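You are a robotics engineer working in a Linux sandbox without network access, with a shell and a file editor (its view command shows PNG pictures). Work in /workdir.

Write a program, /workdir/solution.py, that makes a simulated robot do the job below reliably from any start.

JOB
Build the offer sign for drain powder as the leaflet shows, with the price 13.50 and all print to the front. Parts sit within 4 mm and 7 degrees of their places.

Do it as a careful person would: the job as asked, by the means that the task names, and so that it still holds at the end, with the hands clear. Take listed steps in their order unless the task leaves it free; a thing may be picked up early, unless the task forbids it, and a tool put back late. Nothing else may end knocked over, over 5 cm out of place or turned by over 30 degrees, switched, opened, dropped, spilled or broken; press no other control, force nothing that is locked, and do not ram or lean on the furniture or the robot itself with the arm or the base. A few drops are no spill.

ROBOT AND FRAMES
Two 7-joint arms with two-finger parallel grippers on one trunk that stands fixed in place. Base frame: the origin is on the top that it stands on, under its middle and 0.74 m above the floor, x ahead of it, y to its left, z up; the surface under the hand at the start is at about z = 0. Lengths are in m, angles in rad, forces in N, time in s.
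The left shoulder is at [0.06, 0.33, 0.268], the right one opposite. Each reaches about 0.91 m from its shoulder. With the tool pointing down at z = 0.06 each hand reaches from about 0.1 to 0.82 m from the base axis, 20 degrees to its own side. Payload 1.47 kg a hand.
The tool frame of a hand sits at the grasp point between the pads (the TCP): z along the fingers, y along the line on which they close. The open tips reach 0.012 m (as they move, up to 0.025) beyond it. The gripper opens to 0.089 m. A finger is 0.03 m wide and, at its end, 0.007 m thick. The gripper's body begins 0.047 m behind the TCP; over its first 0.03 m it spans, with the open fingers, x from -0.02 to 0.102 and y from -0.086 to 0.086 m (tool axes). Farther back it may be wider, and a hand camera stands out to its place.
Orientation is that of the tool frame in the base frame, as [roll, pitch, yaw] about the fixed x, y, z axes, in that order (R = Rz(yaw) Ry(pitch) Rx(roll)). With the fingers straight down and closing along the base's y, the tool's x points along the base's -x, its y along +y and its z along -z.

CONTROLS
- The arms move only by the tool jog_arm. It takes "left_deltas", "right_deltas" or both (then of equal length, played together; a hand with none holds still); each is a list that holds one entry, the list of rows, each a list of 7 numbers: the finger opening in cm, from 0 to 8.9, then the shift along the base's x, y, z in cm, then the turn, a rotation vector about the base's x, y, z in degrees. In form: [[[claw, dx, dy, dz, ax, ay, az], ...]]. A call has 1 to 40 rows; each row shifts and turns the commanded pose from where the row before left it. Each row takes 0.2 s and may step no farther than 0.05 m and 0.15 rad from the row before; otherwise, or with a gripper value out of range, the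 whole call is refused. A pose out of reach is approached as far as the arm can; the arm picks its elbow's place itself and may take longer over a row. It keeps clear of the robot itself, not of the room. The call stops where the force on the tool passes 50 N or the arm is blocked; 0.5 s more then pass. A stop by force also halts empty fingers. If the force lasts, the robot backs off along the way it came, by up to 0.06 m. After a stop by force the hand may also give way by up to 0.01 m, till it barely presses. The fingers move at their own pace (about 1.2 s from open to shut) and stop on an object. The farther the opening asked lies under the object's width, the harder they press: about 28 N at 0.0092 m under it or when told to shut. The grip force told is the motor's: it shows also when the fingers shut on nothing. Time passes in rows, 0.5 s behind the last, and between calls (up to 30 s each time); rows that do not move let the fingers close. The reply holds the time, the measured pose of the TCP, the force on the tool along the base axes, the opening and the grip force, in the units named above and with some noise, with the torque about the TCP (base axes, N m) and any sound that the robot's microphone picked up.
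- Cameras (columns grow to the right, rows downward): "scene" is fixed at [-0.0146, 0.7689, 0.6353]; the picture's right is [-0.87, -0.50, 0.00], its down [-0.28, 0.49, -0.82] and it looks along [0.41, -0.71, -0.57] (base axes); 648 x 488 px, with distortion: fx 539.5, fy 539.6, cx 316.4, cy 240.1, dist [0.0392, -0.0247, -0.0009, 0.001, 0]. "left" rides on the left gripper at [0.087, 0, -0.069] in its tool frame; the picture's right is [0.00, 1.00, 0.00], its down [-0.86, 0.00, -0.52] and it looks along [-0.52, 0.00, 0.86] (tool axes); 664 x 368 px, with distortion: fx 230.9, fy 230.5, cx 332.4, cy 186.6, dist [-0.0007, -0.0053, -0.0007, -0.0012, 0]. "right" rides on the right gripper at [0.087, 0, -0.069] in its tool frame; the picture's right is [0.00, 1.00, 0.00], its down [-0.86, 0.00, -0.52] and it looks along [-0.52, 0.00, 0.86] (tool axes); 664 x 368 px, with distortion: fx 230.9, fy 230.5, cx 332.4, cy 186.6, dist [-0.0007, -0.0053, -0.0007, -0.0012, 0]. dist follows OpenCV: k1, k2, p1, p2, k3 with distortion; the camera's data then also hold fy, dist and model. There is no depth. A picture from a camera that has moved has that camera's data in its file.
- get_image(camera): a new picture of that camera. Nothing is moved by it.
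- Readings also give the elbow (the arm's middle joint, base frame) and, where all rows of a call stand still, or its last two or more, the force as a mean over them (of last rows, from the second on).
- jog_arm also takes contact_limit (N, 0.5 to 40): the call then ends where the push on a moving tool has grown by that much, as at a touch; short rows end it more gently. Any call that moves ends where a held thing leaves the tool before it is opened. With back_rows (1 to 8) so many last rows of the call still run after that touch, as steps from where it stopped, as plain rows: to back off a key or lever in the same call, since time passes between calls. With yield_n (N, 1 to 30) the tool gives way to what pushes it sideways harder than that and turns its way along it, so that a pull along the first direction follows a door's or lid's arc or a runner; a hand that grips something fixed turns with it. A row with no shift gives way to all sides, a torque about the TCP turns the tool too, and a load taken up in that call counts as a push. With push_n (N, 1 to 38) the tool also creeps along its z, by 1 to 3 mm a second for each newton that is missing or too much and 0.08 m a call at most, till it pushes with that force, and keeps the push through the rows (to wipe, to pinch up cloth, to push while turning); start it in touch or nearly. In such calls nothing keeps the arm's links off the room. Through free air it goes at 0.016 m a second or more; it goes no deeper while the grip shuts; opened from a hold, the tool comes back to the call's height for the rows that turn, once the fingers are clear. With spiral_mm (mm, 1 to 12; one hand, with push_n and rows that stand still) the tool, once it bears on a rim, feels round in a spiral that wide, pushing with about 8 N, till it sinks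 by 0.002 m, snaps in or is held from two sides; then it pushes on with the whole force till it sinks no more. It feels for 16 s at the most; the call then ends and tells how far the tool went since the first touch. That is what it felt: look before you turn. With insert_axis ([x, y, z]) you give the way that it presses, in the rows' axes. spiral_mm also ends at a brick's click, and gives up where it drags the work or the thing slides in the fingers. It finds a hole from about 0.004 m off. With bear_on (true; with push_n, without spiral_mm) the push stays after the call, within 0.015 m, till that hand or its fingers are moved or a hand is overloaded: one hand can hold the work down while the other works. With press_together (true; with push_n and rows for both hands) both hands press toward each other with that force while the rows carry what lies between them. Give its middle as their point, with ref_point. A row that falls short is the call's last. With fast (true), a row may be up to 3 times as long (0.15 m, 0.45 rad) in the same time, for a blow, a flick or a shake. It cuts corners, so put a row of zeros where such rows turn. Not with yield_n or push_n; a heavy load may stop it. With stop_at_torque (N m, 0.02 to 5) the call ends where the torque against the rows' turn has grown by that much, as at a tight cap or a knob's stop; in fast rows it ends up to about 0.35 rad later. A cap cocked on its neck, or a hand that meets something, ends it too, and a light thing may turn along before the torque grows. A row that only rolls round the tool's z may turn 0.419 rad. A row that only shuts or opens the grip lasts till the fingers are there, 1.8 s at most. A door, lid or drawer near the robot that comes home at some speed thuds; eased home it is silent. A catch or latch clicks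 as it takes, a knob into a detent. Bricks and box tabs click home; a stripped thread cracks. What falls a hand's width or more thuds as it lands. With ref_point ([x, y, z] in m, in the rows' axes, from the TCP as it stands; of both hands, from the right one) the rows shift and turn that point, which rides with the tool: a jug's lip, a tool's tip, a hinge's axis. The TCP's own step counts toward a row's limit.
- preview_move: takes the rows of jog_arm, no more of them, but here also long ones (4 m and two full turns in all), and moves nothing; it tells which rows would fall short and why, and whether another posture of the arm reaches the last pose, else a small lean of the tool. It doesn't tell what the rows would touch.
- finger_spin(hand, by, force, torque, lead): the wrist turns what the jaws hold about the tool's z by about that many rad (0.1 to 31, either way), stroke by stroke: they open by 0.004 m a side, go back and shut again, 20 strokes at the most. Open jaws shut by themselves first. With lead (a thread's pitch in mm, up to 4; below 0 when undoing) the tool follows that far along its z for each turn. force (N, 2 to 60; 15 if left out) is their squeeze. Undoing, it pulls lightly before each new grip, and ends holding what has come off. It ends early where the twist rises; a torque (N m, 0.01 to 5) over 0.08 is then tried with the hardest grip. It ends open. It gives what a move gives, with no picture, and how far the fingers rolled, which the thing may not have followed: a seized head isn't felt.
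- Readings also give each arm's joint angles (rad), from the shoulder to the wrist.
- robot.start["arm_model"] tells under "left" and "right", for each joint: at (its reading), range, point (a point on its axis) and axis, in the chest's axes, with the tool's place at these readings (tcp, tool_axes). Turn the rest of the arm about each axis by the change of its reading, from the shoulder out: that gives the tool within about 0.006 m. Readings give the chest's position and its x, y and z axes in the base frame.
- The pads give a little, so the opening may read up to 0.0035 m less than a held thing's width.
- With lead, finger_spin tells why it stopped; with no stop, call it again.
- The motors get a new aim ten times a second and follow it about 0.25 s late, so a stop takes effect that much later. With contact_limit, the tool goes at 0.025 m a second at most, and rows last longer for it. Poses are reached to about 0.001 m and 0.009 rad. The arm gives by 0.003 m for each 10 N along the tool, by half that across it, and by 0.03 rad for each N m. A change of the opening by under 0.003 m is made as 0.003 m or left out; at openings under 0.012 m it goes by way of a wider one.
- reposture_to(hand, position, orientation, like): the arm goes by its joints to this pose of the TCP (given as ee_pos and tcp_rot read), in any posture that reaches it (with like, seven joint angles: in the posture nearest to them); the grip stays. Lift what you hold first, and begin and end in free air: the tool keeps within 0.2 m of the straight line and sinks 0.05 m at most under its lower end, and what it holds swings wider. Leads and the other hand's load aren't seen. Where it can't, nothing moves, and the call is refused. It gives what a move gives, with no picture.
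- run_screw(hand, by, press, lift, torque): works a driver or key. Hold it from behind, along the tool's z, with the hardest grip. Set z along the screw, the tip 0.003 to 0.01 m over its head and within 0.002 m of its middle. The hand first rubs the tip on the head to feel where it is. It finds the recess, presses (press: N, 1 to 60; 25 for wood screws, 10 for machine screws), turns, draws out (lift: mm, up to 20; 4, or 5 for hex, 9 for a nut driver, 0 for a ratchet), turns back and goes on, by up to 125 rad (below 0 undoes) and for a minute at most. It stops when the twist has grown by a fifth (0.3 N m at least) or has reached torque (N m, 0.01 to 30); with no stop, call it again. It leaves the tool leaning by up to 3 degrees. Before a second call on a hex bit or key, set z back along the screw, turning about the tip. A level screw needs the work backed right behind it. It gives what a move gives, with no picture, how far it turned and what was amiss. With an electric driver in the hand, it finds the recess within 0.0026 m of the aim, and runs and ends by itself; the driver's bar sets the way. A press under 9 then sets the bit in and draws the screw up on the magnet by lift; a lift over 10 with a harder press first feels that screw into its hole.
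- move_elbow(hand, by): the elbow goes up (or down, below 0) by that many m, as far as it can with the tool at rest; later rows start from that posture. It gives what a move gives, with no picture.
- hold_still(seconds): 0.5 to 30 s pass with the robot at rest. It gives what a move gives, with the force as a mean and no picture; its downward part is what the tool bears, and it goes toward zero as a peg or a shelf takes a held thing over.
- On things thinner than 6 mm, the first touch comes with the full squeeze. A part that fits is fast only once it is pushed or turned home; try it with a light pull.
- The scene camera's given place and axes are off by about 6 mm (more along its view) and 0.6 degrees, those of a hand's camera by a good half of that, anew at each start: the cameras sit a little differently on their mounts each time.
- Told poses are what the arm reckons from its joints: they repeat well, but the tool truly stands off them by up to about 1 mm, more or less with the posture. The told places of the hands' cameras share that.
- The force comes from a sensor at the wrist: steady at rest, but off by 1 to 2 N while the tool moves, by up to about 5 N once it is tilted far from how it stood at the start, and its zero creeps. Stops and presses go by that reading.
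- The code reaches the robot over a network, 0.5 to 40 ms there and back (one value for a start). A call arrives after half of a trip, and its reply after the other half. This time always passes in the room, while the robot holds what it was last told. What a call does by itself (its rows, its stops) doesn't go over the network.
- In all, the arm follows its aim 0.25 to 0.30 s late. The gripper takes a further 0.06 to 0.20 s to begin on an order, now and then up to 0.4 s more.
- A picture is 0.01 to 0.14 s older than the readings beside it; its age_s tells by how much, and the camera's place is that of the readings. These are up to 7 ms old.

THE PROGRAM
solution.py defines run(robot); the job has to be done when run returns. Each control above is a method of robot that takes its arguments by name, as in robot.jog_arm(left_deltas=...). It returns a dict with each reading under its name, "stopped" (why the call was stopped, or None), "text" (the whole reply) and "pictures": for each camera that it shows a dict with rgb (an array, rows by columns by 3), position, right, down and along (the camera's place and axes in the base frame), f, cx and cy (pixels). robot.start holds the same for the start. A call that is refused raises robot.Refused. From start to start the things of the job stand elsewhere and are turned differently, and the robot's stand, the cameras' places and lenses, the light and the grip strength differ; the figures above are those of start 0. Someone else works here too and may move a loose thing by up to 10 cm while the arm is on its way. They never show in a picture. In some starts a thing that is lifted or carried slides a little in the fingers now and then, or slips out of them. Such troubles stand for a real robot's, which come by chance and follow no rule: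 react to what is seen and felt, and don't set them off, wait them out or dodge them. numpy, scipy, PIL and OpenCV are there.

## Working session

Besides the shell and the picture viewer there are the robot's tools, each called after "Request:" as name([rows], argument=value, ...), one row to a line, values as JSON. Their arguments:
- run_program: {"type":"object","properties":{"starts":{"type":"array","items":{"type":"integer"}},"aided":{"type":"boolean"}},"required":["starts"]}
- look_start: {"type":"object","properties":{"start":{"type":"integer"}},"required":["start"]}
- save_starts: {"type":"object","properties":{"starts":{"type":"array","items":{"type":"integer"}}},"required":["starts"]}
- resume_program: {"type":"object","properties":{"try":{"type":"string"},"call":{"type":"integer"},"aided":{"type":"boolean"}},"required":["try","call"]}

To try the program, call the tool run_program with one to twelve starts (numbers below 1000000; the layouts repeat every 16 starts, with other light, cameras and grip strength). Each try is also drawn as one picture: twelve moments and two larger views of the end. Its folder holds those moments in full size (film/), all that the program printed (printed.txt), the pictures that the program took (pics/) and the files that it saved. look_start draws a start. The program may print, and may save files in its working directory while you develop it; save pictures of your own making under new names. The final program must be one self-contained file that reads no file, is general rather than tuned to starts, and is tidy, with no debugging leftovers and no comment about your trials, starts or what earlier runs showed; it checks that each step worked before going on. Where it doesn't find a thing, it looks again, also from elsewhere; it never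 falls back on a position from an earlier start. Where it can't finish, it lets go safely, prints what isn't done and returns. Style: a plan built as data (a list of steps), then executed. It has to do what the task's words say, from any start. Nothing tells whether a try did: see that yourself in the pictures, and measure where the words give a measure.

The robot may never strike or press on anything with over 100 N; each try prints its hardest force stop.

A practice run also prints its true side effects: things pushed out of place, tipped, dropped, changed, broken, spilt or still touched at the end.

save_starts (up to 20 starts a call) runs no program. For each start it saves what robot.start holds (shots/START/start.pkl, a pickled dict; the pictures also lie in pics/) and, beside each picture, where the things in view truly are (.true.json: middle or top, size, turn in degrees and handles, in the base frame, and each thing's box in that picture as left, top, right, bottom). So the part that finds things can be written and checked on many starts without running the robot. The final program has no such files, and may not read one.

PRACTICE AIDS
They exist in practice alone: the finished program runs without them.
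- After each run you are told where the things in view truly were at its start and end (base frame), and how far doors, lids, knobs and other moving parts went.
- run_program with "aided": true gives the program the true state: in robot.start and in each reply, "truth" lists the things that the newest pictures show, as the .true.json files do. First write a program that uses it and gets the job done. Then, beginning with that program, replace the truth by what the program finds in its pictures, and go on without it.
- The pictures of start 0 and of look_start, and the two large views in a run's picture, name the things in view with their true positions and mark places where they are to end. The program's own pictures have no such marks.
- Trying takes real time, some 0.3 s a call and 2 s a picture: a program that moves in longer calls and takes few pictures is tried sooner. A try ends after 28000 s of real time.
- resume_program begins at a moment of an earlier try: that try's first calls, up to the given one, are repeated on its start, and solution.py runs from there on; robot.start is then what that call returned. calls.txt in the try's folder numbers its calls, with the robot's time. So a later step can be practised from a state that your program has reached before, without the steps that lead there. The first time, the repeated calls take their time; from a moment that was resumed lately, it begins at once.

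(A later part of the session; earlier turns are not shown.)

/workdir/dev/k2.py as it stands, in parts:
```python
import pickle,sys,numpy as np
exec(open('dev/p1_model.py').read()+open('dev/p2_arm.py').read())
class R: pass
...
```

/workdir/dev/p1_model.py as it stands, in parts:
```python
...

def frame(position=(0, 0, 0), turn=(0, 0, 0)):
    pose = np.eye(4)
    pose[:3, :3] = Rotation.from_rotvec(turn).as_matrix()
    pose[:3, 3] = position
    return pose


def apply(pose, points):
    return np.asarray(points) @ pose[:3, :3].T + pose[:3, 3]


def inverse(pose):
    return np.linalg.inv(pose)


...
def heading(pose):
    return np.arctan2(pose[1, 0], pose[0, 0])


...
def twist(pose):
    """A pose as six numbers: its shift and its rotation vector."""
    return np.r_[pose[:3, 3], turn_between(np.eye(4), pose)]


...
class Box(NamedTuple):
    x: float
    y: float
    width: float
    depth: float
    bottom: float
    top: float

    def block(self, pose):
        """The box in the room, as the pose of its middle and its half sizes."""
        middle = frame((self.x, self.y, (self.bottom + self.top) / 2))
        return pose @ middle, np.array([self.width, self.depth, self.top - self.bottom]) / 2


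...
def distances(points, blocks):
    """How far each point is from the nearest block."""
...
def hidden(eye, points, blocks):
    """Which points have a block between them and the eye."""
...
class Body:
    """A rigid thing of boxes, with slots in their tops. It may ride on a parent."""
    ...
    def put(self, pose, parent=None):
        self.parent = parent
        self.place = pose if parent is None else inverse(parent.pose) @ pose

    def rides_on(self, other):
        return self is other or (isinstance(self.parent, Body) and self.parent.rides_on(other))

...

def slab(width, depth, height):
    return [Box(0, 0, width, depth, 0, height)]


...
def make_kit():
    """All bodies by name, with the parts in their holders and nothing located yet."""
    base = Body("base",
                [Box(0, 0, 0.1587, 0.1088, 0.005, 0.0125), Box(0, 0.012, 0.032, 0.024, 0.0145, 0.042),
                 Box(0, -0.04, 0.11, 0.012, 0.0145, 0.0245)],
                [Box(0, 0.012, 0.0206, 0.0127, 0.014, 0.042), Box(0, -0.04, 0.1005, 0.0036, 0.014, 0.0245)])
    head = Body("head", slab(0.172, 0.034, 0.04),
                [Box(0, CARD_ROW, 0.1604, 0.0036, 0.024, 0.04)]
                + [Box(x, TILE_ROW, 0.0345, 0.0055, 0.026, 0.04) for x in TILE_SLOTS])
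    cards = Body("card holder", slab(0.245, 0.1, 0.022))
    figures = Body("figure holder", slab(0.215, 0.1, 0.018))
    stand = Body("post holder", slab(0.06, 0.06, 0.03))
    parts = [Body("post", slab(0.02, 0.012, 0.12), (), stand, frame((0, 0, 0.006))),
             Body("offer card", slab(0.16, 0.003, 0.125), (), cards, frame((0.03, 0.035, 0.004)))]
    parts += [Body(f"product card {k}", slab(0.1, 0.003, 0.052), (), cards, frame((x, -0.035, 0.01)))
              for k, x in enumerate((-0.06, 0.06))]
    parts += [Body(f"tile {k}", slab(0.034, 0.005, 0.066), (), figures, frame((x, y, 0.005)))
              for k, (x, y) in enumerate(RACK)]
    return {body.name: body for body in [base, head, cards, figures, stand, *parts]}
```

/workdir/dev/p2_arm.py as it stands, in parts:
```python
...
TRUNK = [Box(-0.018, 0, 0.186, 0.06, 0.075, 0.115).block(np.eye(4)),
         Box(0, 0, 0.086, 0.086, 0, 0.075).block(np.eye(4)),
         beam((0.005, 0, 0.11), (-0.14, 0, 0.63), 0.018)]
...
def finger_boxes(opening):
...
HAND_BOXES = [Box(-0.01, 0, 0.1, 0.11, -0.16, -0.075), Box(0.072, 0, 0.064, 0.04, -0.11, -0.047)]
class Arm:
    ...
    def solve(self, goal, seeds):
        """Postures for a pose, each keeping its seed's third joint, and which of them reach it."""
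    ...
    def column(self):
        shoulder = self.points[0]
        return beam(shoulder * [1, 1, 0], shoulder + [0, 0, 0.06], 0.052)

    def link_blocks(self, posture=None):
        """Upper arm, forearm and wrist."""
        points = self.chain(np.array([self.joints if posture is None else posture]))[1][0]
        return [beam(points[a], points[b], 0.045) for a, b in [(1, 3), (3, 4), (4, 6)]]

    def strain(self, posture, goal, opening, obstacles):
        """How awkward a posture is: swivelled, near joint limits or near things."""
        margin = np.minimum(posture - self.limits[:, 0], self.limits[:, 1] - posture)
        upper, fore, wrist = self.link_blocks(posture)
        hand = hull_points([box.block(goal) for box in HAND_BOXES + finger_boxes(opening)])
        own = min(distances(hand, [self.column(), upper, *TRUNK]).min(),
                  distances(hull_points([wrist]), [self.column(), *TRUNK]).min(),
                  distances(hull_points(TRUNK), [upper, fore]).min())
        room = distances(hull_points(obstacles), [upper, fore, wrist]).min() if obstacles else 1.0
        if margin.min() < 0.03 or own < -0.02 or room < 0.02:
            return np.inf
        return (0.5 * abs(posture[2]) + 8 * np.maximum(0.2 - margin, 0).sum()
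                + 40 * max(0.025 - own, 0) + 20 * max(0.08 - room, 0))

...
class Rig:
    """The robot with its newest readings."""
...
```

View /workdir/a.png

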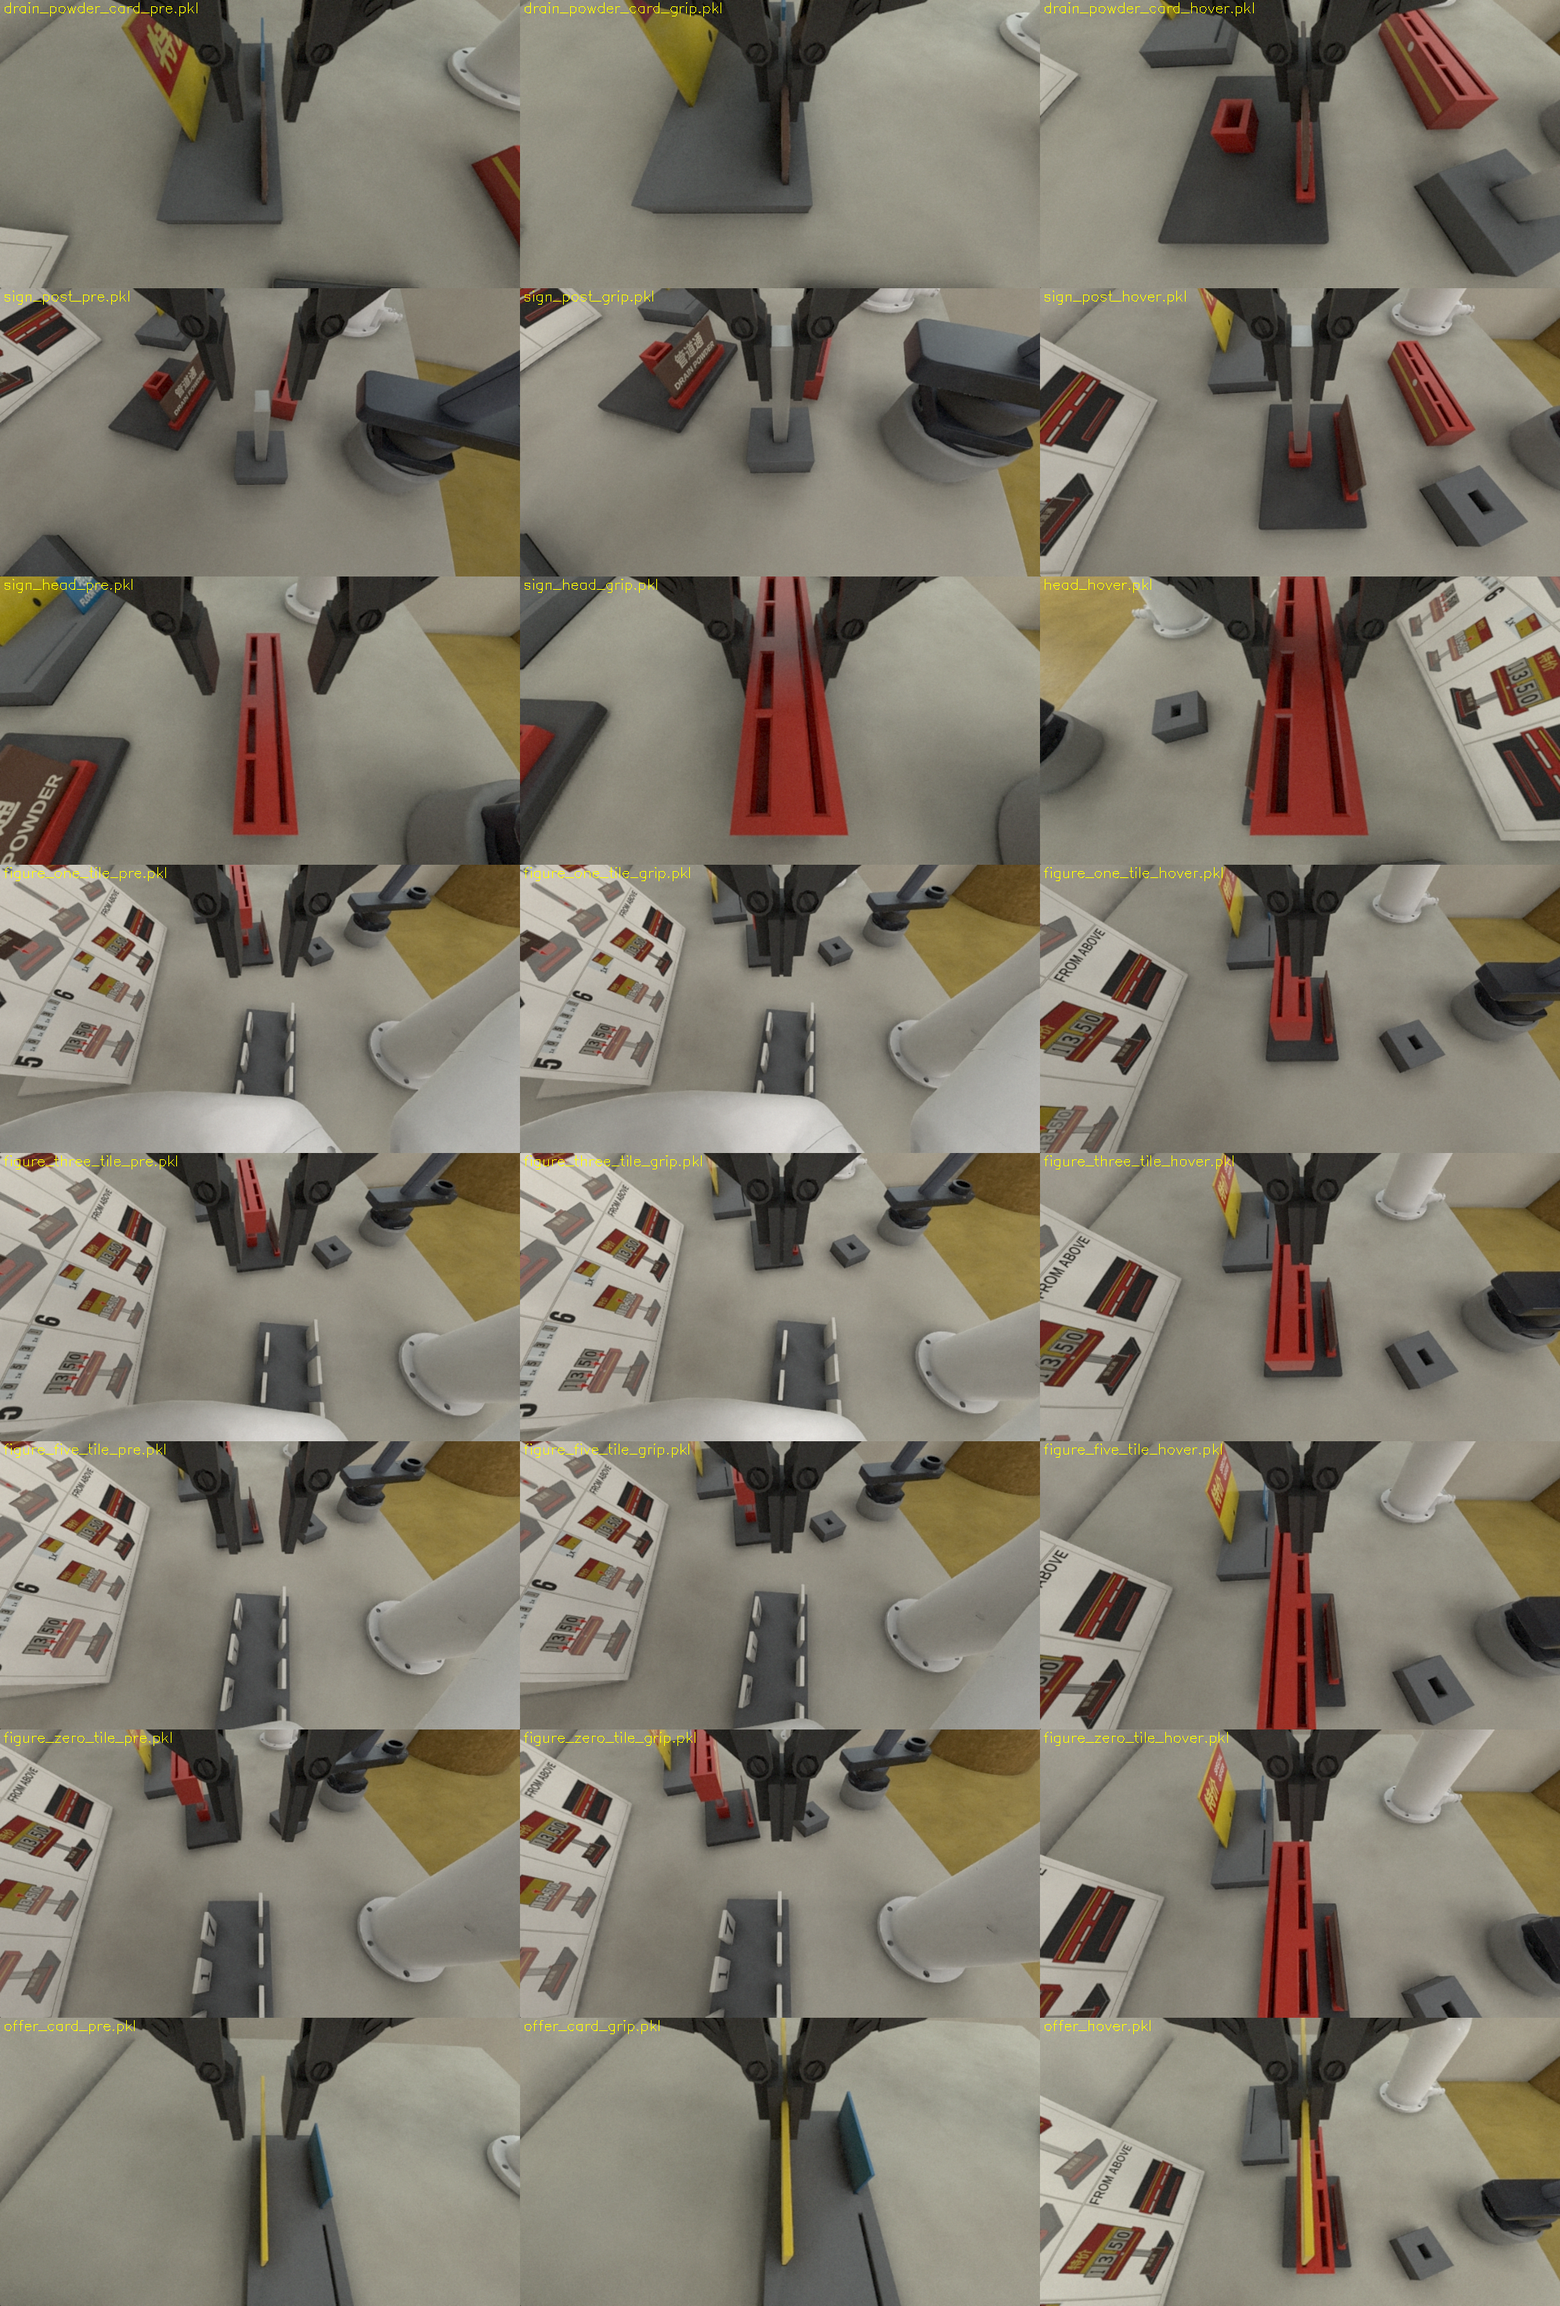

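```bash
cd /workdir && python3 - <<'EOF'
s=open('dev/p1_model.py').read()
s=s.replace('''    bottom: float
    top: float

''','''    bottom: float
    top: float
    colour: str = "dark"

''')
s=s.replace('''def slab(width, depth, height):
    return [Box(0, 0, width, depth, 0, height)]''','''def slab(width, depth, height, colour="dark"):
    return [Box(0, 0, width, depth, 0, height, colour)]''')
s=s.replace('''                [Box(0, 0, 0.1587, 0.1088, 0.005, 0.0125), Box(0, 0.012, 0.032, 0.024, 0.0145, 0.042),
                 Box(0, -0.04, 0.11, 0.012, 0.0145, 0.0245)],''','''                [Box(0, 0, 0.1587, 0.1088, 0.005, 0.0125), Box(0, 0.012, 0.032, 0.024, 0.0145, 0.042, "red"),
                 Box(0, -0.04, 0.11, 0.012, 0.0145, 0.0245, "red")],''')
s=s.replace('slab(0.172, 0.034, 0.04)','slab(0.172, 0.034, 0.04, "red")').replace('slab(0.02, 0.012, 0.12)','slab(0.02, 0.012, 0.12, "metal")').replace('slab(0.16, 0.003, 0.125)','slab(0.16, 0.003, 0.125, "yellow")').replace('slab(0.1, 0.003, 0.052)','slab(0.1, 0.003, 0.052, "printed")').replace('slab(0.034, 0.005, 0.066)','slab(0.034, 0.005, 0.066, "white")')
open('dev/p1_model.py','w').write(s)
s=open('dev/p2_arm.py').read()
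s=s.replace('''    def strain(self, posture''','''    def blocks(self):
        """The whole arm as it stands."""
        hand = [box.block(self.pose) for box in HAND_BOXES + finger_boxes(self.width)]
        return [self.column(), *self.link_blocks(), *hand]

    def strain(self, posture''')
open('dev/p2_arm.py','w').write(s)
EOF
cat > dev/p3_vision.py <<'EOF'

# ---------------------------------------------------------------- pictures

def ramp(values, low, high):
    return np.clip((values - low) / (high - low), 0, 1)


def lookup(image, pixels):
    """An image's values between its pixels, for any array of (column, row)."""
    flat = pixels.reshape(-1, 2).astype(np.float32)
    count = len(flat)
    flat = np.vstack([flat, np.zeros((-count % 1000 or 1000, 2), np.float32)]).reshape(-1, 1000, 2)
    values = cv2.remap(image, flat, None, cv2.INTER_LINEAR, borderMode=cv2.BORDER_REPLICATE)
    return values.reshape(-1, *image.shape[2:])[:count].reshape(pixels.shape[:-1] + image.shape[2:])


class Shot:
    """A picture of a hand's camera, in colours relative to the table's, and the robot at that time."""

    def __init__(self, picture, arm):
        self.lens, self.arm = picture, arm
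        axes = np.transpose([picture[name] for name in ("right", "down", "along")])
        self.told = frame(picture["position"], Rotation.from_matrix(axes).as_rotvec())
        self.drift = np.eye(4)
        self.tools = {each: each.pose for each in arm.rig.arms.values()}
        self.robot = [block for each in self.tools for block in each.blocks()
                      if distances(self.told[None, :3, 3], [block])[0] > 0.01] + TRUNK
        self.image = cv2.GaussianBlur(picture["rgb"].astype(np.float32), (0, 0), 0.6)
        self.image /= self._table_colour()

    def _table_colour(self):
        spots = np.mgrid[0:0.55:0.01, -0.6:0.6:0.01, 0:1].reshape(3, -1).T
        pixels, seen = self.sight(spots)
        weights = np.linalg.norm(spots[seen] - self.camera[:3, 3], axis=1) ** -2.0
        colours = lookup(self.image, pixels[seen]) + 1
        plain = colours.max(axis=1) < 1.5 * colours.min(axis=1)
        order = np.flatnonzero(plain)[colours[plain].sum(axis=1).argsort()]
        share = np.cumsum(weights[order]) / weights[order].sum()
        return np.median(colours[order[(share > 0.5) & (share < 0.8)]], axis=0)

    @property
    def camera(self):
        return self.told @ self.arm.mount @ self.drift

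    def pose_of(self, thing):
        """Where a body or a hand was when the picture was taken."""
        if isinstance(thing, Arm):
            return self.tools[thing]
        return thing.place if thing.parent is None else self.pose_of(thing.parent) @ thing.place

    def project(self, points):
        """Pixels and depths of points."""
        local = apply(inverse(self.camera), points)
        depth = local[..., 2]
        x, y = (np.clip(local[..., k] / np.maximum(depth, 1e-3), -2.5, 2.5) for k in (0, 1))
        k1, k2, p1, p2, k3 = self.lens.get("dist", np.zeros(5))
        r2 = x * x + y * y
        radial = 1 + r2 * (k1 + r2 * (k2 + r2 * k3))
        bent_x = x * radial + 2 * p1 * x * y + p2 * (r2 + 2 * x * x)
        bent_y = y * radial + p1 * (r2 + 2 * y * y) + 2 * p2 * x * y
        pixels = np.stack([self.lens["f"] * bent_x + self.lens["cx"],
                           self.lens.get("fy", self.lens["f"]) * bent_y + self.lens["cy"]], axis=-1)
        return pixels, np.where(r2 < 4.5, depth, -1.0)

    def sight(self, points, bodies=()):
        """Pixels of points, and which of them the picture shows past the robot and these bodies."""
        pixels, depth = self.project(points)
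        rows, columns = self.image.shape[:2]
        seen = (depth > 0.02) & (pixels > 4).all(axis=1) & (pixels < (columns - 5, rows - 24)).all(axis=1)
        blocks = self.robot + [block for body in bodies for block in body.blocks(self.pose_of(body))]
        seen[seen] = ~hidden(self.camera[:3, 3], points[seen], blocks)
        return pixels, seen


class Trace(NamedTuple):
    """Points on a body's edges, and where a picture shows those edges."""
    shot: Shot
    body: Body
    points: np.ndarray
    normals: np.ndarray
    found: np.ndarray
    lengths: np.ndarray
    strengths: np.ndarray

    def errors(self):
        pixels = self.shot.project(apply(self.shot.pose_of(self.body), self.points))[0]
        return ((pixels - self.found) * self.normals).sum(axis=1)


def trace(shot, body, bodies, reach):
    """Searches across a body's edges, so many pixels far, for steps in the picture."""
    pose = shot.pose_of(body)
    start, end, *faces = body.edges.transpose(1, 0, 2)
    view = apply(inverse(pose), shot.camera[:3, 3]) - (start + end) / 2
    distance = np.linalg.norm(view, axis=1)
    least, most = np.sort([(view * face).sum(axis=1) / distance for face in faces], axis=0)
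    clear = ((most > 0.03) & (least < 0.03)) | ((least > 0.25) & (reach < 2))
    length = np.linalg.norm(end - start, axis=1)
    pixel = distance / shot.lens["f"]
    counts = np.where(clear & (length > 4 * pixel), np.maximum((length / pixel - 4) // 3, 1), 0).astype(int)
    edge = np.repeat(np.arange(len(counts)), counts)
    rank = np.arange(len(edge)) - np.repeat(np.cumsum(counts) - counts, counts) - (counts[edge] - 1) / 2
    stride = (3 * pixel / length)[edge, None] * (end - start)[edge]
    points = (start + end)[edge] / 2 + rank[:, None] * stride

    pixels, seen = shot.sight(apply(pose, points), bodies)
    points, pixels = points[seen], pixels[seen]
    along = shot.project(apply(pose, points + stride[seen]))[0] - pixels
    lengths = np.linalg.norm(along, axis=1) + 1e-9
    along /= lengths[:, None]
    normals = along[:, ::-1] * (1, -1)
    offsets = np.arange(-reach - 0.75, reach + 0.8, 0.25)
    probes = (pixels[:, None, None] + offsets[:, None, None] * normals[:, None, None]
              + np.array([-1, 0, 1])[:, None] * along[:, None, None])
    profiles = lookup(shot.image, probes).mean(axis=2)
    steps, offsets = np.linalg.norm(profiles[:, 4:] - profiles[:, :-4], axis=2), offsets[3:-3]
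    before, here, after = steps[:, :-2], steps[:, 1:-1], steps[:, 2:]
    peaks = np.where((here > before) & (here >= after), here * np.exp(-(offsets / reach) ** 2), 0)
    best = np.arange(len(points)), peaks.argmax(axis=1)
    bend = np.minimum(before[best] - 2 * here[best] + after[best], -1e-6)
    shifts = offsets[best[1]] + np.clip(0.125 * (before[best] - after[best]) / bend, -0.25, 0.25)
    strengths = np.where(peaks[best] > 0, ramp(here[best], 0.025, 0.13), 0)
    return Trace(shot, body, points, normals, pixels + shifts[:, None] * normals, lengths, strengths)


class Unknown:
    """A pose that a fit may change: owner.name, by about these amounts along and about its own axes."""

    def __init__(self, owner, name, millimetres, degrees):
        self.owner, self.name = owner, name
        self.spread = np.r_[np.ones(3) * millimetres / 1000, np.ones(3) * np.radians(degrees)] + 1e-6
        self.anchor = self.value

    @property
    def value(self):
        return getattr(self.owner, self.name)

    def axes(self, shot, body):
        """Its frame in the room and the way it shifts the body in the shot; None if it doesn't."""
        if isinstance(self.owner, Body):
            return (shot.pose_of(self.owner), 1) if body.rides_on(self.owner) else None
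        return (shot.camera, -1) if self.owner in (shot, shot.arm) else None


def fit(shots, traced, unknowns, bodies, reaches):
    """Changes the unknowns till the traced bodies' edges lie on the steps in the pictures."""
    stiffness = np.concatenate([unknown.spread for unknown in unknowns]) ** -2.0
    for reach in reaches:
        traces = [trace(shot, body, bodies, reach) for shot in shots for body in traced]
        for _ in range(3):
            strays = np.concatenate([twist(inverse(each.anchor) @ each.value) for each in unknowns])
            matrix, pull = np.diag(stiffness), -stiffness * strays
            for each in traces:
                shot, errors = each.shot, each.errors()
                weights = (each.strengths ** 2 * np.minimum(each.lengths / 3, 1) / 0.6
                           / (1 + (errors / max(0.35, reach / 4)) ** 2))
                points = apply(shot.pose_of(each.body), each.points)
                local = apply(inverse(shot.camera), points)
                inward = -(each.normals * local[:, :2]).sum(axis=1) / local[:, 2]
                gradient = (np.c_[each.normals, inward] * shot.lens["f"] / local[:, 2:]) @ shot.camera[:3, :3].T
                slopes = np.zeros((len(points), len(stiffness)))
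                for k, unknown in enumerate(unknowns):
                    if found := unknown.axes(shot, each.body):
                        pose, sign = found
                        moments = np.cross(points - pose[:3, 3], gradient)
                        slopes[:, 6 * k:6 * k + 6] = sign * np.c_[gradient @ pose[:3, :3], moments @ pose[:3, :3]]
                matrix += slopes.T @ (weights[:, None] * slopes)
                pull -= slopes.T @ (weights * errors)
            for unknown, step in zip(unknowns, np.linalg.solve(matrix, pull).reshape(-1, 6)):
                setattr(unknown.owner, unknown.name, unknown.value @ frame(step[:3], step[3:]))


def outline_match(shots, body, bodies):
    """The share of a body's outline that the pictures bear out, and its length in view, in pixels."""
    traces = [trace(shot, body, bodies, 2) for shot in shots]
    in_view = sum(each.lengths.sum() for each in traces)
    matched = sum(each.lengths @ ((np.abs(each.errors()) < 1) * ramp(each.strengths, 0, 0.3)) for each in traces)
    return matched / max(in_view, 1), in_view


def surface_colours(shot, body, bodies):
    """Colours at spots on a body's faces, the area of each in pixels, and its box's colour."""
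    spots, areas, names = [], [], []
    grid = np.mgrid[-0.75:0.76:0.25, -0.75:0.76:0.25].reshape(2, -1).T
    for box in body.boxes:
        pose, half = box.block(shot.pose_of(body))
        view = apply(inverse(pose), shot.camera[:3, 3])
        for axis in range(3):
            face = np.insert(grid, axis, np.sign(view[axis]), axis=1) * half
            height = max(abs(view[axis]) - half[axis], 0)
            area = 4 * np.delete(half, axis).prod() / len(grid) * shot.lens["f"] ** 2
            spots.append(apply(pose, face))
            areas.append(area * height / np.linalg.norm(view - face, axis=1) ** 3)
            names += [box.colour] * len(grid)
    pixels, seen = shot.sight(np.vstack(spots), bodies)
    return lookup(shot.image, pixels[seen]), np.concatenate(areas)[seen], np.array(names)[seen]
EOF
cat > dev/off.py <<'EOF'
import pickle,sys,time,glob,os,numpy as np
exec(open('/workdir/dev/p1_model.py').read()+open('/workdir/dev/p2_arm.py').read()+open('/workdir/dev/p3_vision.py').read())
np.set_printoptions(precision=2,suppress=True,linewidth=200)
class R: pass
NAMES={'sign base':'base','sign head':'head','card holder':'card holder','figure holder':'figure holder','post holder':'post holder'}
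def load(L,files=None):
    files=files or [f'/workdir/data/{L}/{s}{k}.pkl' for s in('right','left') for k in range(5)]
    rig=None; shots={}; truth={}
    for f in files:
        d=pickle.load(open(f,'rb'))
        if rig is None: r=R(); r.start=d['state']; rig=Rig(r)
        rig.state=d['state']; n=os.path.basename(f)[:-4]
        shots[n]=Shot(d['pic'],rig.arms['right' if 'right' in n else 'left'])
        truth.update({t['name']:t for t in d['state'].get('truth',[])})
    return rig,shots,truth
def true_pose(t): return frame((*t['centre'][:2],0),(0,0,np.radians(t['yaw'])))
def err(b,t):
    return np.r_[(b.pose[:2,3]-t['centre'][:2])*1000,(np.degrees(heading(b.pose))-t['yaw']+180)%360-180]
def overlay(shot,traced,bodies,sc=2,reach=1.5,robot=False):
    im=cv2.resize((255*(shot.lens['rgb'][:,:,::-1]/255.)**.7).astype(np.uint8),None,fx=sc,fy=sc,interpolation=cv2.INTER_CUBIC)
    if robot:
        for p,h in shot.robot:
            for e in Body('x',[Box(0,0,*(2*h[:2]),-h[2],h[2])]).edges:
                px,dp=shot.project(apply(p,np.linspace(e[0],e[1],30)))
                for a in px[dp>.01]: cv2.circle(im,tuple(np.round((a+.5)*sc-.5).astype(int)),0,(255,255,0),-1)
    for b in traced:
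        t=trace(shot,b,bodies,reach); q=shot.project(apply(shot.pose_of(b),t.points))[0]
        for a,e,s in zip(q,t.errors(),t.strengths): cv2.circle(im,tuple(np.round((a+.5)*sc-.5).astype(int)),1,(0,255,0) if abs(e)<.5 and s>0 else (255,0,255),-1)
    return im[::-1,::-1].copy()
def grid(ims,cols,out='/workdir/a.png'):
    ims=list(ims)
    while len(ims)%cols: ims.append(ims[0]*0)
    cv2.imwrite(out,np.vstack([np.hstack(ims[i:i+cols]) for i in range(0,len(ims),cols)]))
EOF
cat > dev/v1.py <<'EOF'
exec(open('/workdir/dev/off.py').read())
cols={}
for L in range(16):
    t0=time.time(); rig,shots,truth=load(L); kit=make_kit(); t1=time.time()
    for k,n in NAMES.items(): kit[n].put(true_pose(truth[k]))
    roots=[kit[n] for n in NAMES.values()]; B=list(kit.values()); S=list(shots.values())
    U=[Unknown(b,'place',(5,5,0),(0,0,3)) for b in roots]+[Unknown(a,'mount',4,.4) for a in rig.arms.values()]+[Unknown(s,'drift',.4,.04) for s in S]
    fit(S,roots,U,B,(6,4,3,2,1.5,1.5))
    print(L,round(t1-t0,1),round(time.time()-t1,1),*[err(kit[n],truth[k]).round(1) for k,n in NAMES.items()],*[(twist(a.mount)*1000).round(1) for a in rig.arms.values()])
    print('    ',np.array([outline_match(S,b,B)[0] for b in B]))
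    for b in B:
        for s in S:
            c,a,n=surface_colours(s,b,B)
            for nn in set(n): cols.setdefault((b.name[:4] if b.name.startswith('tile') else b.name,nn),[]).append(np.c_[c,np.minimum(a,20)][n==nn])
    if L==2: grid([overlay(shots[n],B,B,robot=True) for n in('right0','left1','left2','left4')],2)
pickle.dump(cols,open('/tmp/cols.pkl','wb'))
EOF
OMP_NUM_THREADS=1 python3 dev/v1.py
```

```text
0 0.2 0.9 [-0.5  0.6  0.2] [ 0.5  0.  -0.1] [0.8 1.8 0.3] [-2.6  0.5  0.7] [-1.2  0.4  0.6] [ 0.8 -2.5  1.2  2.7  6.8 -5.6] [-0.1 -1.2 -5.  -2.2 -1.5 -7.8]
     [0.93 0.9  1.   0.99 0.99 0.89 0.65 0.8  0.84 0.63 0.75 0.88 0.98 0.83 0.81 0.84]
1 0.2 0.8 [-0.   0.2  0.1] [ 1.4 -0.2 -0.2] [0.1 0.6 0.6] [-0.2  0.3  0.5] [ 0.1 -0.7  0. ] [-1.8 -0.6 -7.1 -4.4  0.4 -6.3] [-0.   0.8 -8.6  0.7  5.6 -6.1]
     [0.93 0.83 0.99 1.   1.   0.79 0.78 0.66 0.92 0.86 0.83 0.85 0.73 0.83 0.93 0.97]
2 0.2 0.8 [-0.   0.1  0.1] [-0.  -0.1 -0.2] [0.9 0.4 0.6] [-0.4  0.2  0.1] [ 0.6 -0.2 -0.2] [-2.3  1.9  3.2  2.3  3.7 -2.1] [ 0.3  2.3 -0.2 -0.2  1.6  1.7]
     [0.92 0.9  0.91 0.95 0.94 0.83 0.78 0.8  0.83 0.91 0.78 0.74 0.81 0.8  0.85 0.92]
3 0.2 0.8 [0.  0.1 0.1] [ 0.9 -1.1  0.2] [1.3 0.8 0.2] [-1.2 -0.1  0.6] [0.2 0.1 0.3] [-0.4  0.5 -4.1 -3.7 -6.5 -2.9] [ 0.3  0.3 -8.7 -0.3  8.4  0.6]
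     [0.91 0.95 0.97 1.   0.99 0.7  0.85 0.83 0.72 0.88 0.78 0.82 0.75 0.78 0.76 0.96]
4 0.2 0.8 [-0.1 -1.  -0. ] [ 0.2 -1.3  0.4] [ 0.3 -1.1  0.3] [-0.8 -1.5 -0.1] [ 0.2 -1.4 -0.4] [ 0.5 -2.6 -4.5  4.1 -2.2 -4.4] [ 1.   3.7 -2.2 -3.3 -2.5  1.8]
     [0.92 0.89 0.99 0.91 1.   0.78 0.69 0.75 0.86 0.76 0.78 0.89 0.92 0.86 0.91 0.96]
5 0.2 0.8 [ 0.1  0.  -0.1] [-0.9  1.5 -1.9] [-0.1 -0.1 -0.4] [ 0.8 -0.5 -0.3] [ 0.4 -0.5 -0.1] [ 0.6  0.4  7.9  0.7 -5.2  2.7] [ 2.2  4.1  2.7 -0.3 -2.7 -2.2]
     [0.93 0.62 1.   0.91 0.95 0.83 0.67 0.71 0.73 0.74 0.87 0.88 0.87 0.93 0.91 0.95]
6 0.2 0.8 [ 0.5 -0.4  0.1] [ 1.2 -0.6 -0.2] [ 1.7 -0.5  0.1] [-0.2 -0.9  0.5] [ 0.7 -1.6  0.5] [-3.4 -5.2  2.  -3.9  1.7 -3.3] [ 2.6 -1.8  3.8  9.7  3.8 -5.6]
     [0.91 0.94 0.99 0.94 0.99 0.85 0.75 0.7  0.72 0.78 0.8  0.94 0.95 0.87 0.75 0.96]
7 0.2 0.8 [-0.1 -0.3 -0.2] [-0.3  0.4 -0.5] [-0.6  0.1  0.3] [ 0.7 -1.2 -0. ] [ 0.8 -0.7 -0.5] [ 0.4  2.2 -0.5 -1.4  2.  -0.2] [-2.8  0.6 -4.8  4.1 -3.7  2.9]
     [0.88 0.95 0.93 0.91 1.   0.9  0.84 0.82 0.95 0.87 0.88 0.87 0.9  0.89 0.89 0.98]
8 0.2 0.8 [-0.2  0.6 -0. ] [-0.2  1.4 -0.2] [-0.   1.5  0.4] [-0.4 -0.1  0.3] [ 0.1 -0.1 -0.1] [ 0.9  2.  -3.   4.6 -0.2  6.7] [ 0.6 -3.1  2.6 -1.7 -1.5 -6.9]
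     [0.9  0.97 0.96 0.94 0.99 0.86 0.81 0.83 0.86 0.76 0.89 0.82 0.94 0.83 0.9  0.94]
9 0.2 0.8 [-0.1  0.2 -0. ] [ 0.2  0.5 -0.5] [-0.4  1.3 -0.1] [-0.3 -0.5 -0.4] [ 0.2 -0.6  0.2] [ 1.6  0.2  4.5 -7.7  3.7  5.8] [ 2.3 -3.8  5.   2.6 -7.   8.3]
     [0.88 0.95 0.96 0.99 0.85 0.72 0.55 0.68 0.85 0.92 0.84 0.88 0.86 0.76 0.88 0.96]
10 0.2 0.8 [-0.3 -0.6  0.1] [ 0.1 -1.3 -0.1] [-0.1 -0.4 -0.2] [-1.1 -1.6 -0. ] [-0.8 -1.1  0.6] [-1.4  0.4 -7.2 -3.8  0.1 -9.9] [-0.3 -0.7 -0.5 -1.1 -3.4 -1. ]
     [0.9  0.89 0.96 0.98 1.   0.73 0.61 0.69 0.81 0.67 0.86 0.93 1.   0.81 0.84 0.93]
11 0.2 0.8 [-0.4  0.4  0.1] [-0.1  1.  -0.4] [ 0.2  1.2 -0.2] [-1.   0.4  0. ] [-0.2 -0.2 -0.1] [ 4.1 -0.   6.6  0.1  3.4  0.8] [-0.8 -0.1 -0.8  4.3  1.8  3.9]
     [0.91 0.91 0.96 0.93 0.94 0.79 0.75 0.7  0.89 0.78 0.83 0.87 0.92 0.82 0.89 0.93]
12 0.2 0.8 [0.2 0.3 0. ] [ 0.2  1.  -0.4] [ 0.4  0.5 -0.4] [0.1 0.4 0.4] [ 0.3 -0.2  0.3] [ 2.1 -1.  -0.3 -3.   1.3 -0. ] [-1.9 -0.9  1.3  1.7  0.1 -2.4]
     [0.92 0.91 1.   0.99 0.95 0.74 0.44 0.71 0.78 0.68 0.79 0.94 0.97 0.82 0.87 0.87]
13 0.2 0.8 [ 0.3  0.4 -0.1] [ 0.5  1.6 -0.2] [-0.1  0.9 -0.5] [ 0.5  0.2 -0.1] [0.9 0.4 0.4] [-1.8  3.   8.6 -0.5  6.7 -0.5] [-2.8 -1.6 -2.8 -7.8 -4.4  3.5]
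     [0.91 0.83 0.98 0.98 0.94 0.92 0.68 0.85 0.87 0.92 0.94 0.93 0.99 0.87 0.92 0.88]
14 0.2 0.8 [-0.4  0.4 -0.1] [-1.2  0.8 -0.3] [-0.6  0.6  0. ] [ 0.1 -0.2  0.1] [0.4 0.1 0.1] [ 2.8 -1.9  0.5 -8.3 -3.6  6.8] [2.9 5.3 2.1 0.9 0.  0.1]
     [0.92 0.95 0.96 0.99 0.99 0.88 0.88 0.79 0.8  0.83 0.82 0.82 0.89 0.77 0.86 0.85]
15 0.2 0.8 [ 0.7 -0.7 -0.1] [ 0.6  0.3 -0.4] [ 0.  -1.3 -0.3] [ 1.5 -0.6  0. ] [ 1.3 -1.4  0.1] [ 2.7  1.2 -2.7 -0.9 -5.1  3.2] [ 0.8  0.3 -3.2  3.2  0.3 -3.6]
     [0.92 0.84 1.   0.98 0.98 0.91 0.53 0.71 0.86 0.93 0.74 0.75 0.82 0.82 0.89 1.  ]
```

View /workdir/a.png

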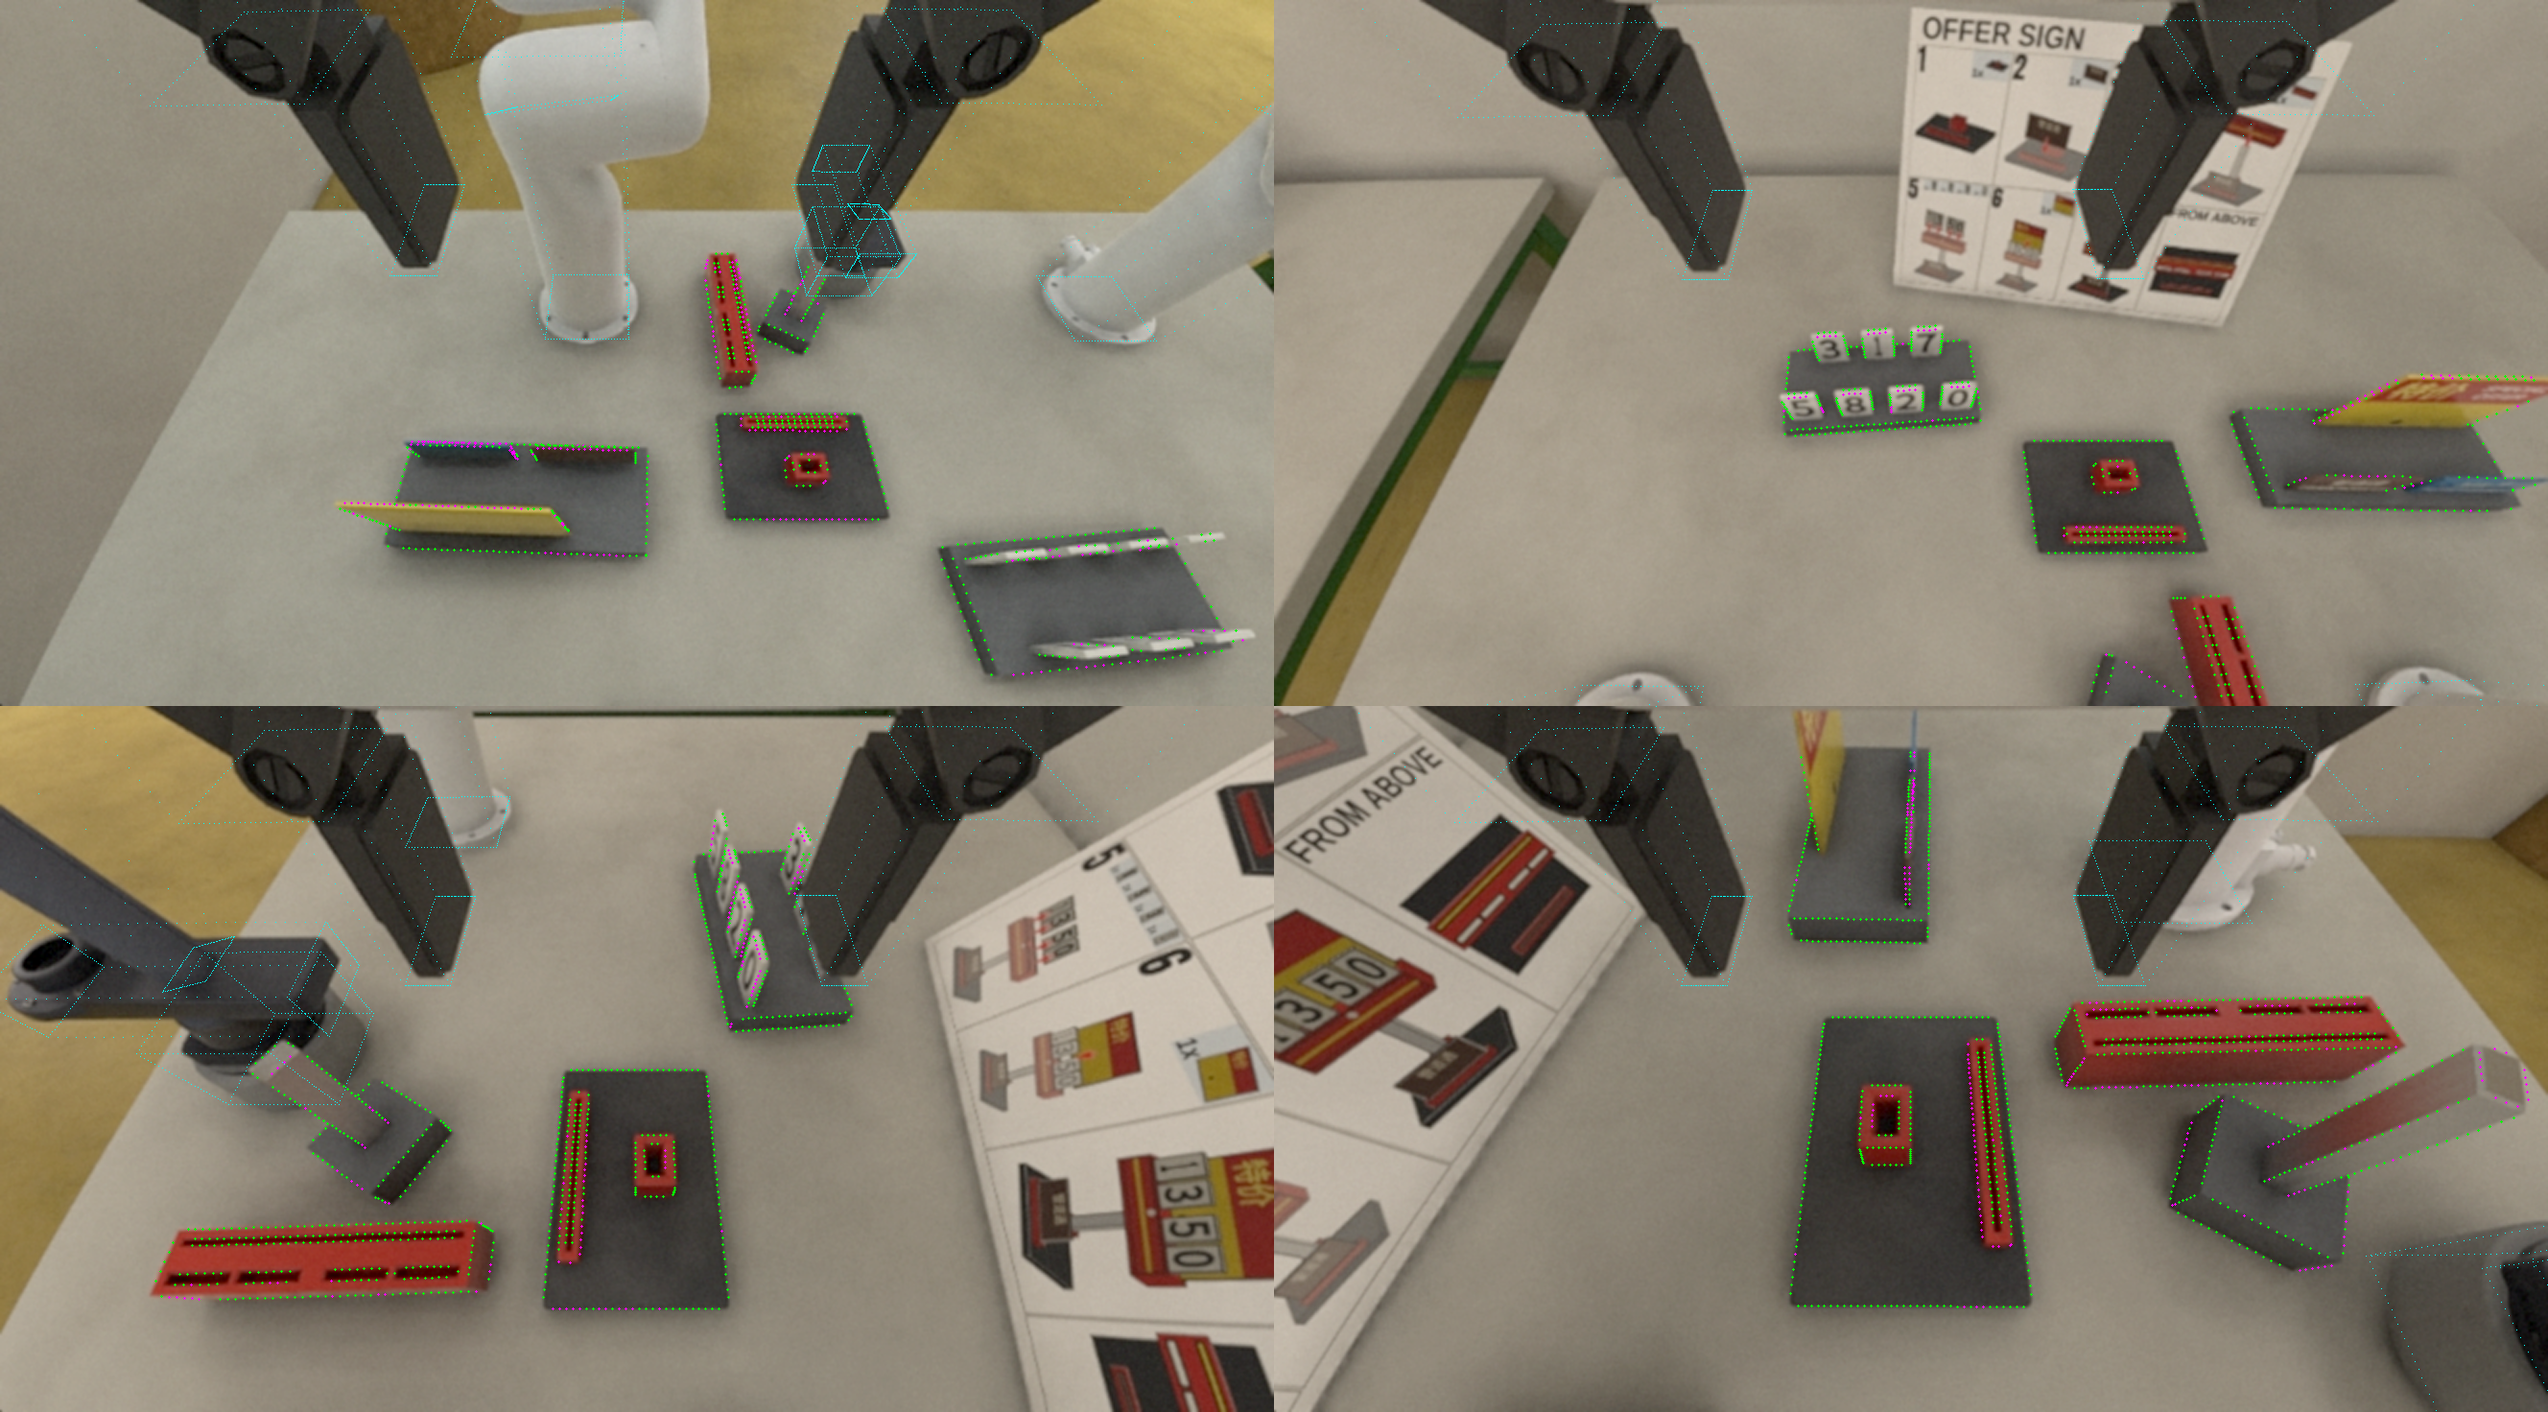

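```bash
cd /workdir && python3 - <<'EOF'
import pickle,numpy as np
np.set_printoptions(precision=2,suppress=True,linewidth=200)
cols=pickle.load(open('/tmp/cols.pkl','rb'))
def wq(v,w,qs=(.03,.15,.5,.85,.97)):
    o=v.argsort(); c=np.cumsum(w[o])/w.sum(); return v[o][np.searchsorted(c,qs)]
for k,v in cols.items():
    v=np.vstack(v); w=v[:,3]+1e-9; r,g,b=v[:,:3].T+.02
    print(k,'lum',wq(v[:,:3].mean(1),w),'ln r/g',wq(np.log(r/g),w),'ln g/b',wq(np.log(g/b),w))
EOF
cat > dev/v2.py <<'EOF'
exec(open('/workdir/dev/off.py').read())
ims=[]
for L in (0,8,10,13):
    rig,shots,truth=load(L)
    for n in ('right0','left1','left0'):
        lum=shots[n].image.mean(2)
        ims.append(cv2.applyColorMap(np.clip(lum*180,0,255).astype(np.uint8)//18*18,cv2.COLORMAP_TURBO)[::-1,::-1])
grid(ims,3)
EOF
OMP_NUM_THREADS=1 python3 dev/v2.py
```

```text
('base', np.str_('red')) lum [0.06 0.15 0.31 0.51 0.55] ln r/g [0.96 1.15 1.36 1.87 2.33] ln g/b [-0.04  0.03  0.1   0.21  0.35]
('base', np.str_('dark')) lum [0.18 0.23 0.28 0.33 0.4 ] ln r/g [-0.07 -0.04 -0.01  0.06  0.78] ln g/b [-0.14 -0.11 -0.08 -0.04  0.02]
('head', np.str_('red')) lum [0.17 0.27 0.42 0.59 0.75] ln r/g [0.35 0.66 1.08 1.39 1.95] ln g/b [-0.04  0.02  0.11  0.23  0.68]
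('card holder', np.str_('dark')) lum [0.21 0.26 0.37 0.46 0.52] ln r/g [-0.17 -0.06 -0.03  0.    0.07] ln g/b [-0.2  -0.11 -0.07 -0.02  0.03]
('figure holder', np.str_('dark')) lum [0.21 0.27 0.42 0.5  0.7 ] ln r/g [-0.09 -0.06 -0.04 -0.02  0.  ] ln g/b [-0.14 -0.12 -0.09 -0.03  0.01]
('post holder', np.str_('dark')) lum [0.19 0.26 0.39 0.49 0.53] ln r/g [-0.08 -0.06 -0.04 -0.01  0.02] ln g/b [-0.14 -0.13 -0.1  -0.02  0.02]
('post', np.str_('metal')) lum [0.32 0.46 0.69 0.82 0.9 ] ln r/g [-0.05 -0.02 -0.    0.02  0.21] ln g/b [-0.09 -0.06 -0.02  0.    0.03]
('offer card', np.str_('yellow')) lum [0.38 0.48 0.63 0.82 0.96] ln r/g [0.11 0.13 0.15 0.47 1.03] ln g/b [-0.03  0.44  0.97  1.92  2.29]
('product card 0', np.str_('printed')) lum [0.11 0.19 0.39 0.59 0.8 ] ln r/g [0.05 0.08 0.16 0.26 0.37] ln g/b [-0.03  0.01  0.06  0.15  0.27]
('product card 1', np.str_('printed')) lum [0.16 0.24 0.52 0.7  0.89] ln r/g [-0.71 -0.51 -0.29 -0.17 -0.09] ln g/b [-0.43 -0.36 -0.26 -0.12 -0.02]
('tile', np.str_('white')) lum [0.37 0.56 0.8  1.21 1.46] ln r/g [-0.04 -0.03 -0.01  0.    0.01] ln g/b [-0.07 -0.05 -0.03  0.01  0.03]
```

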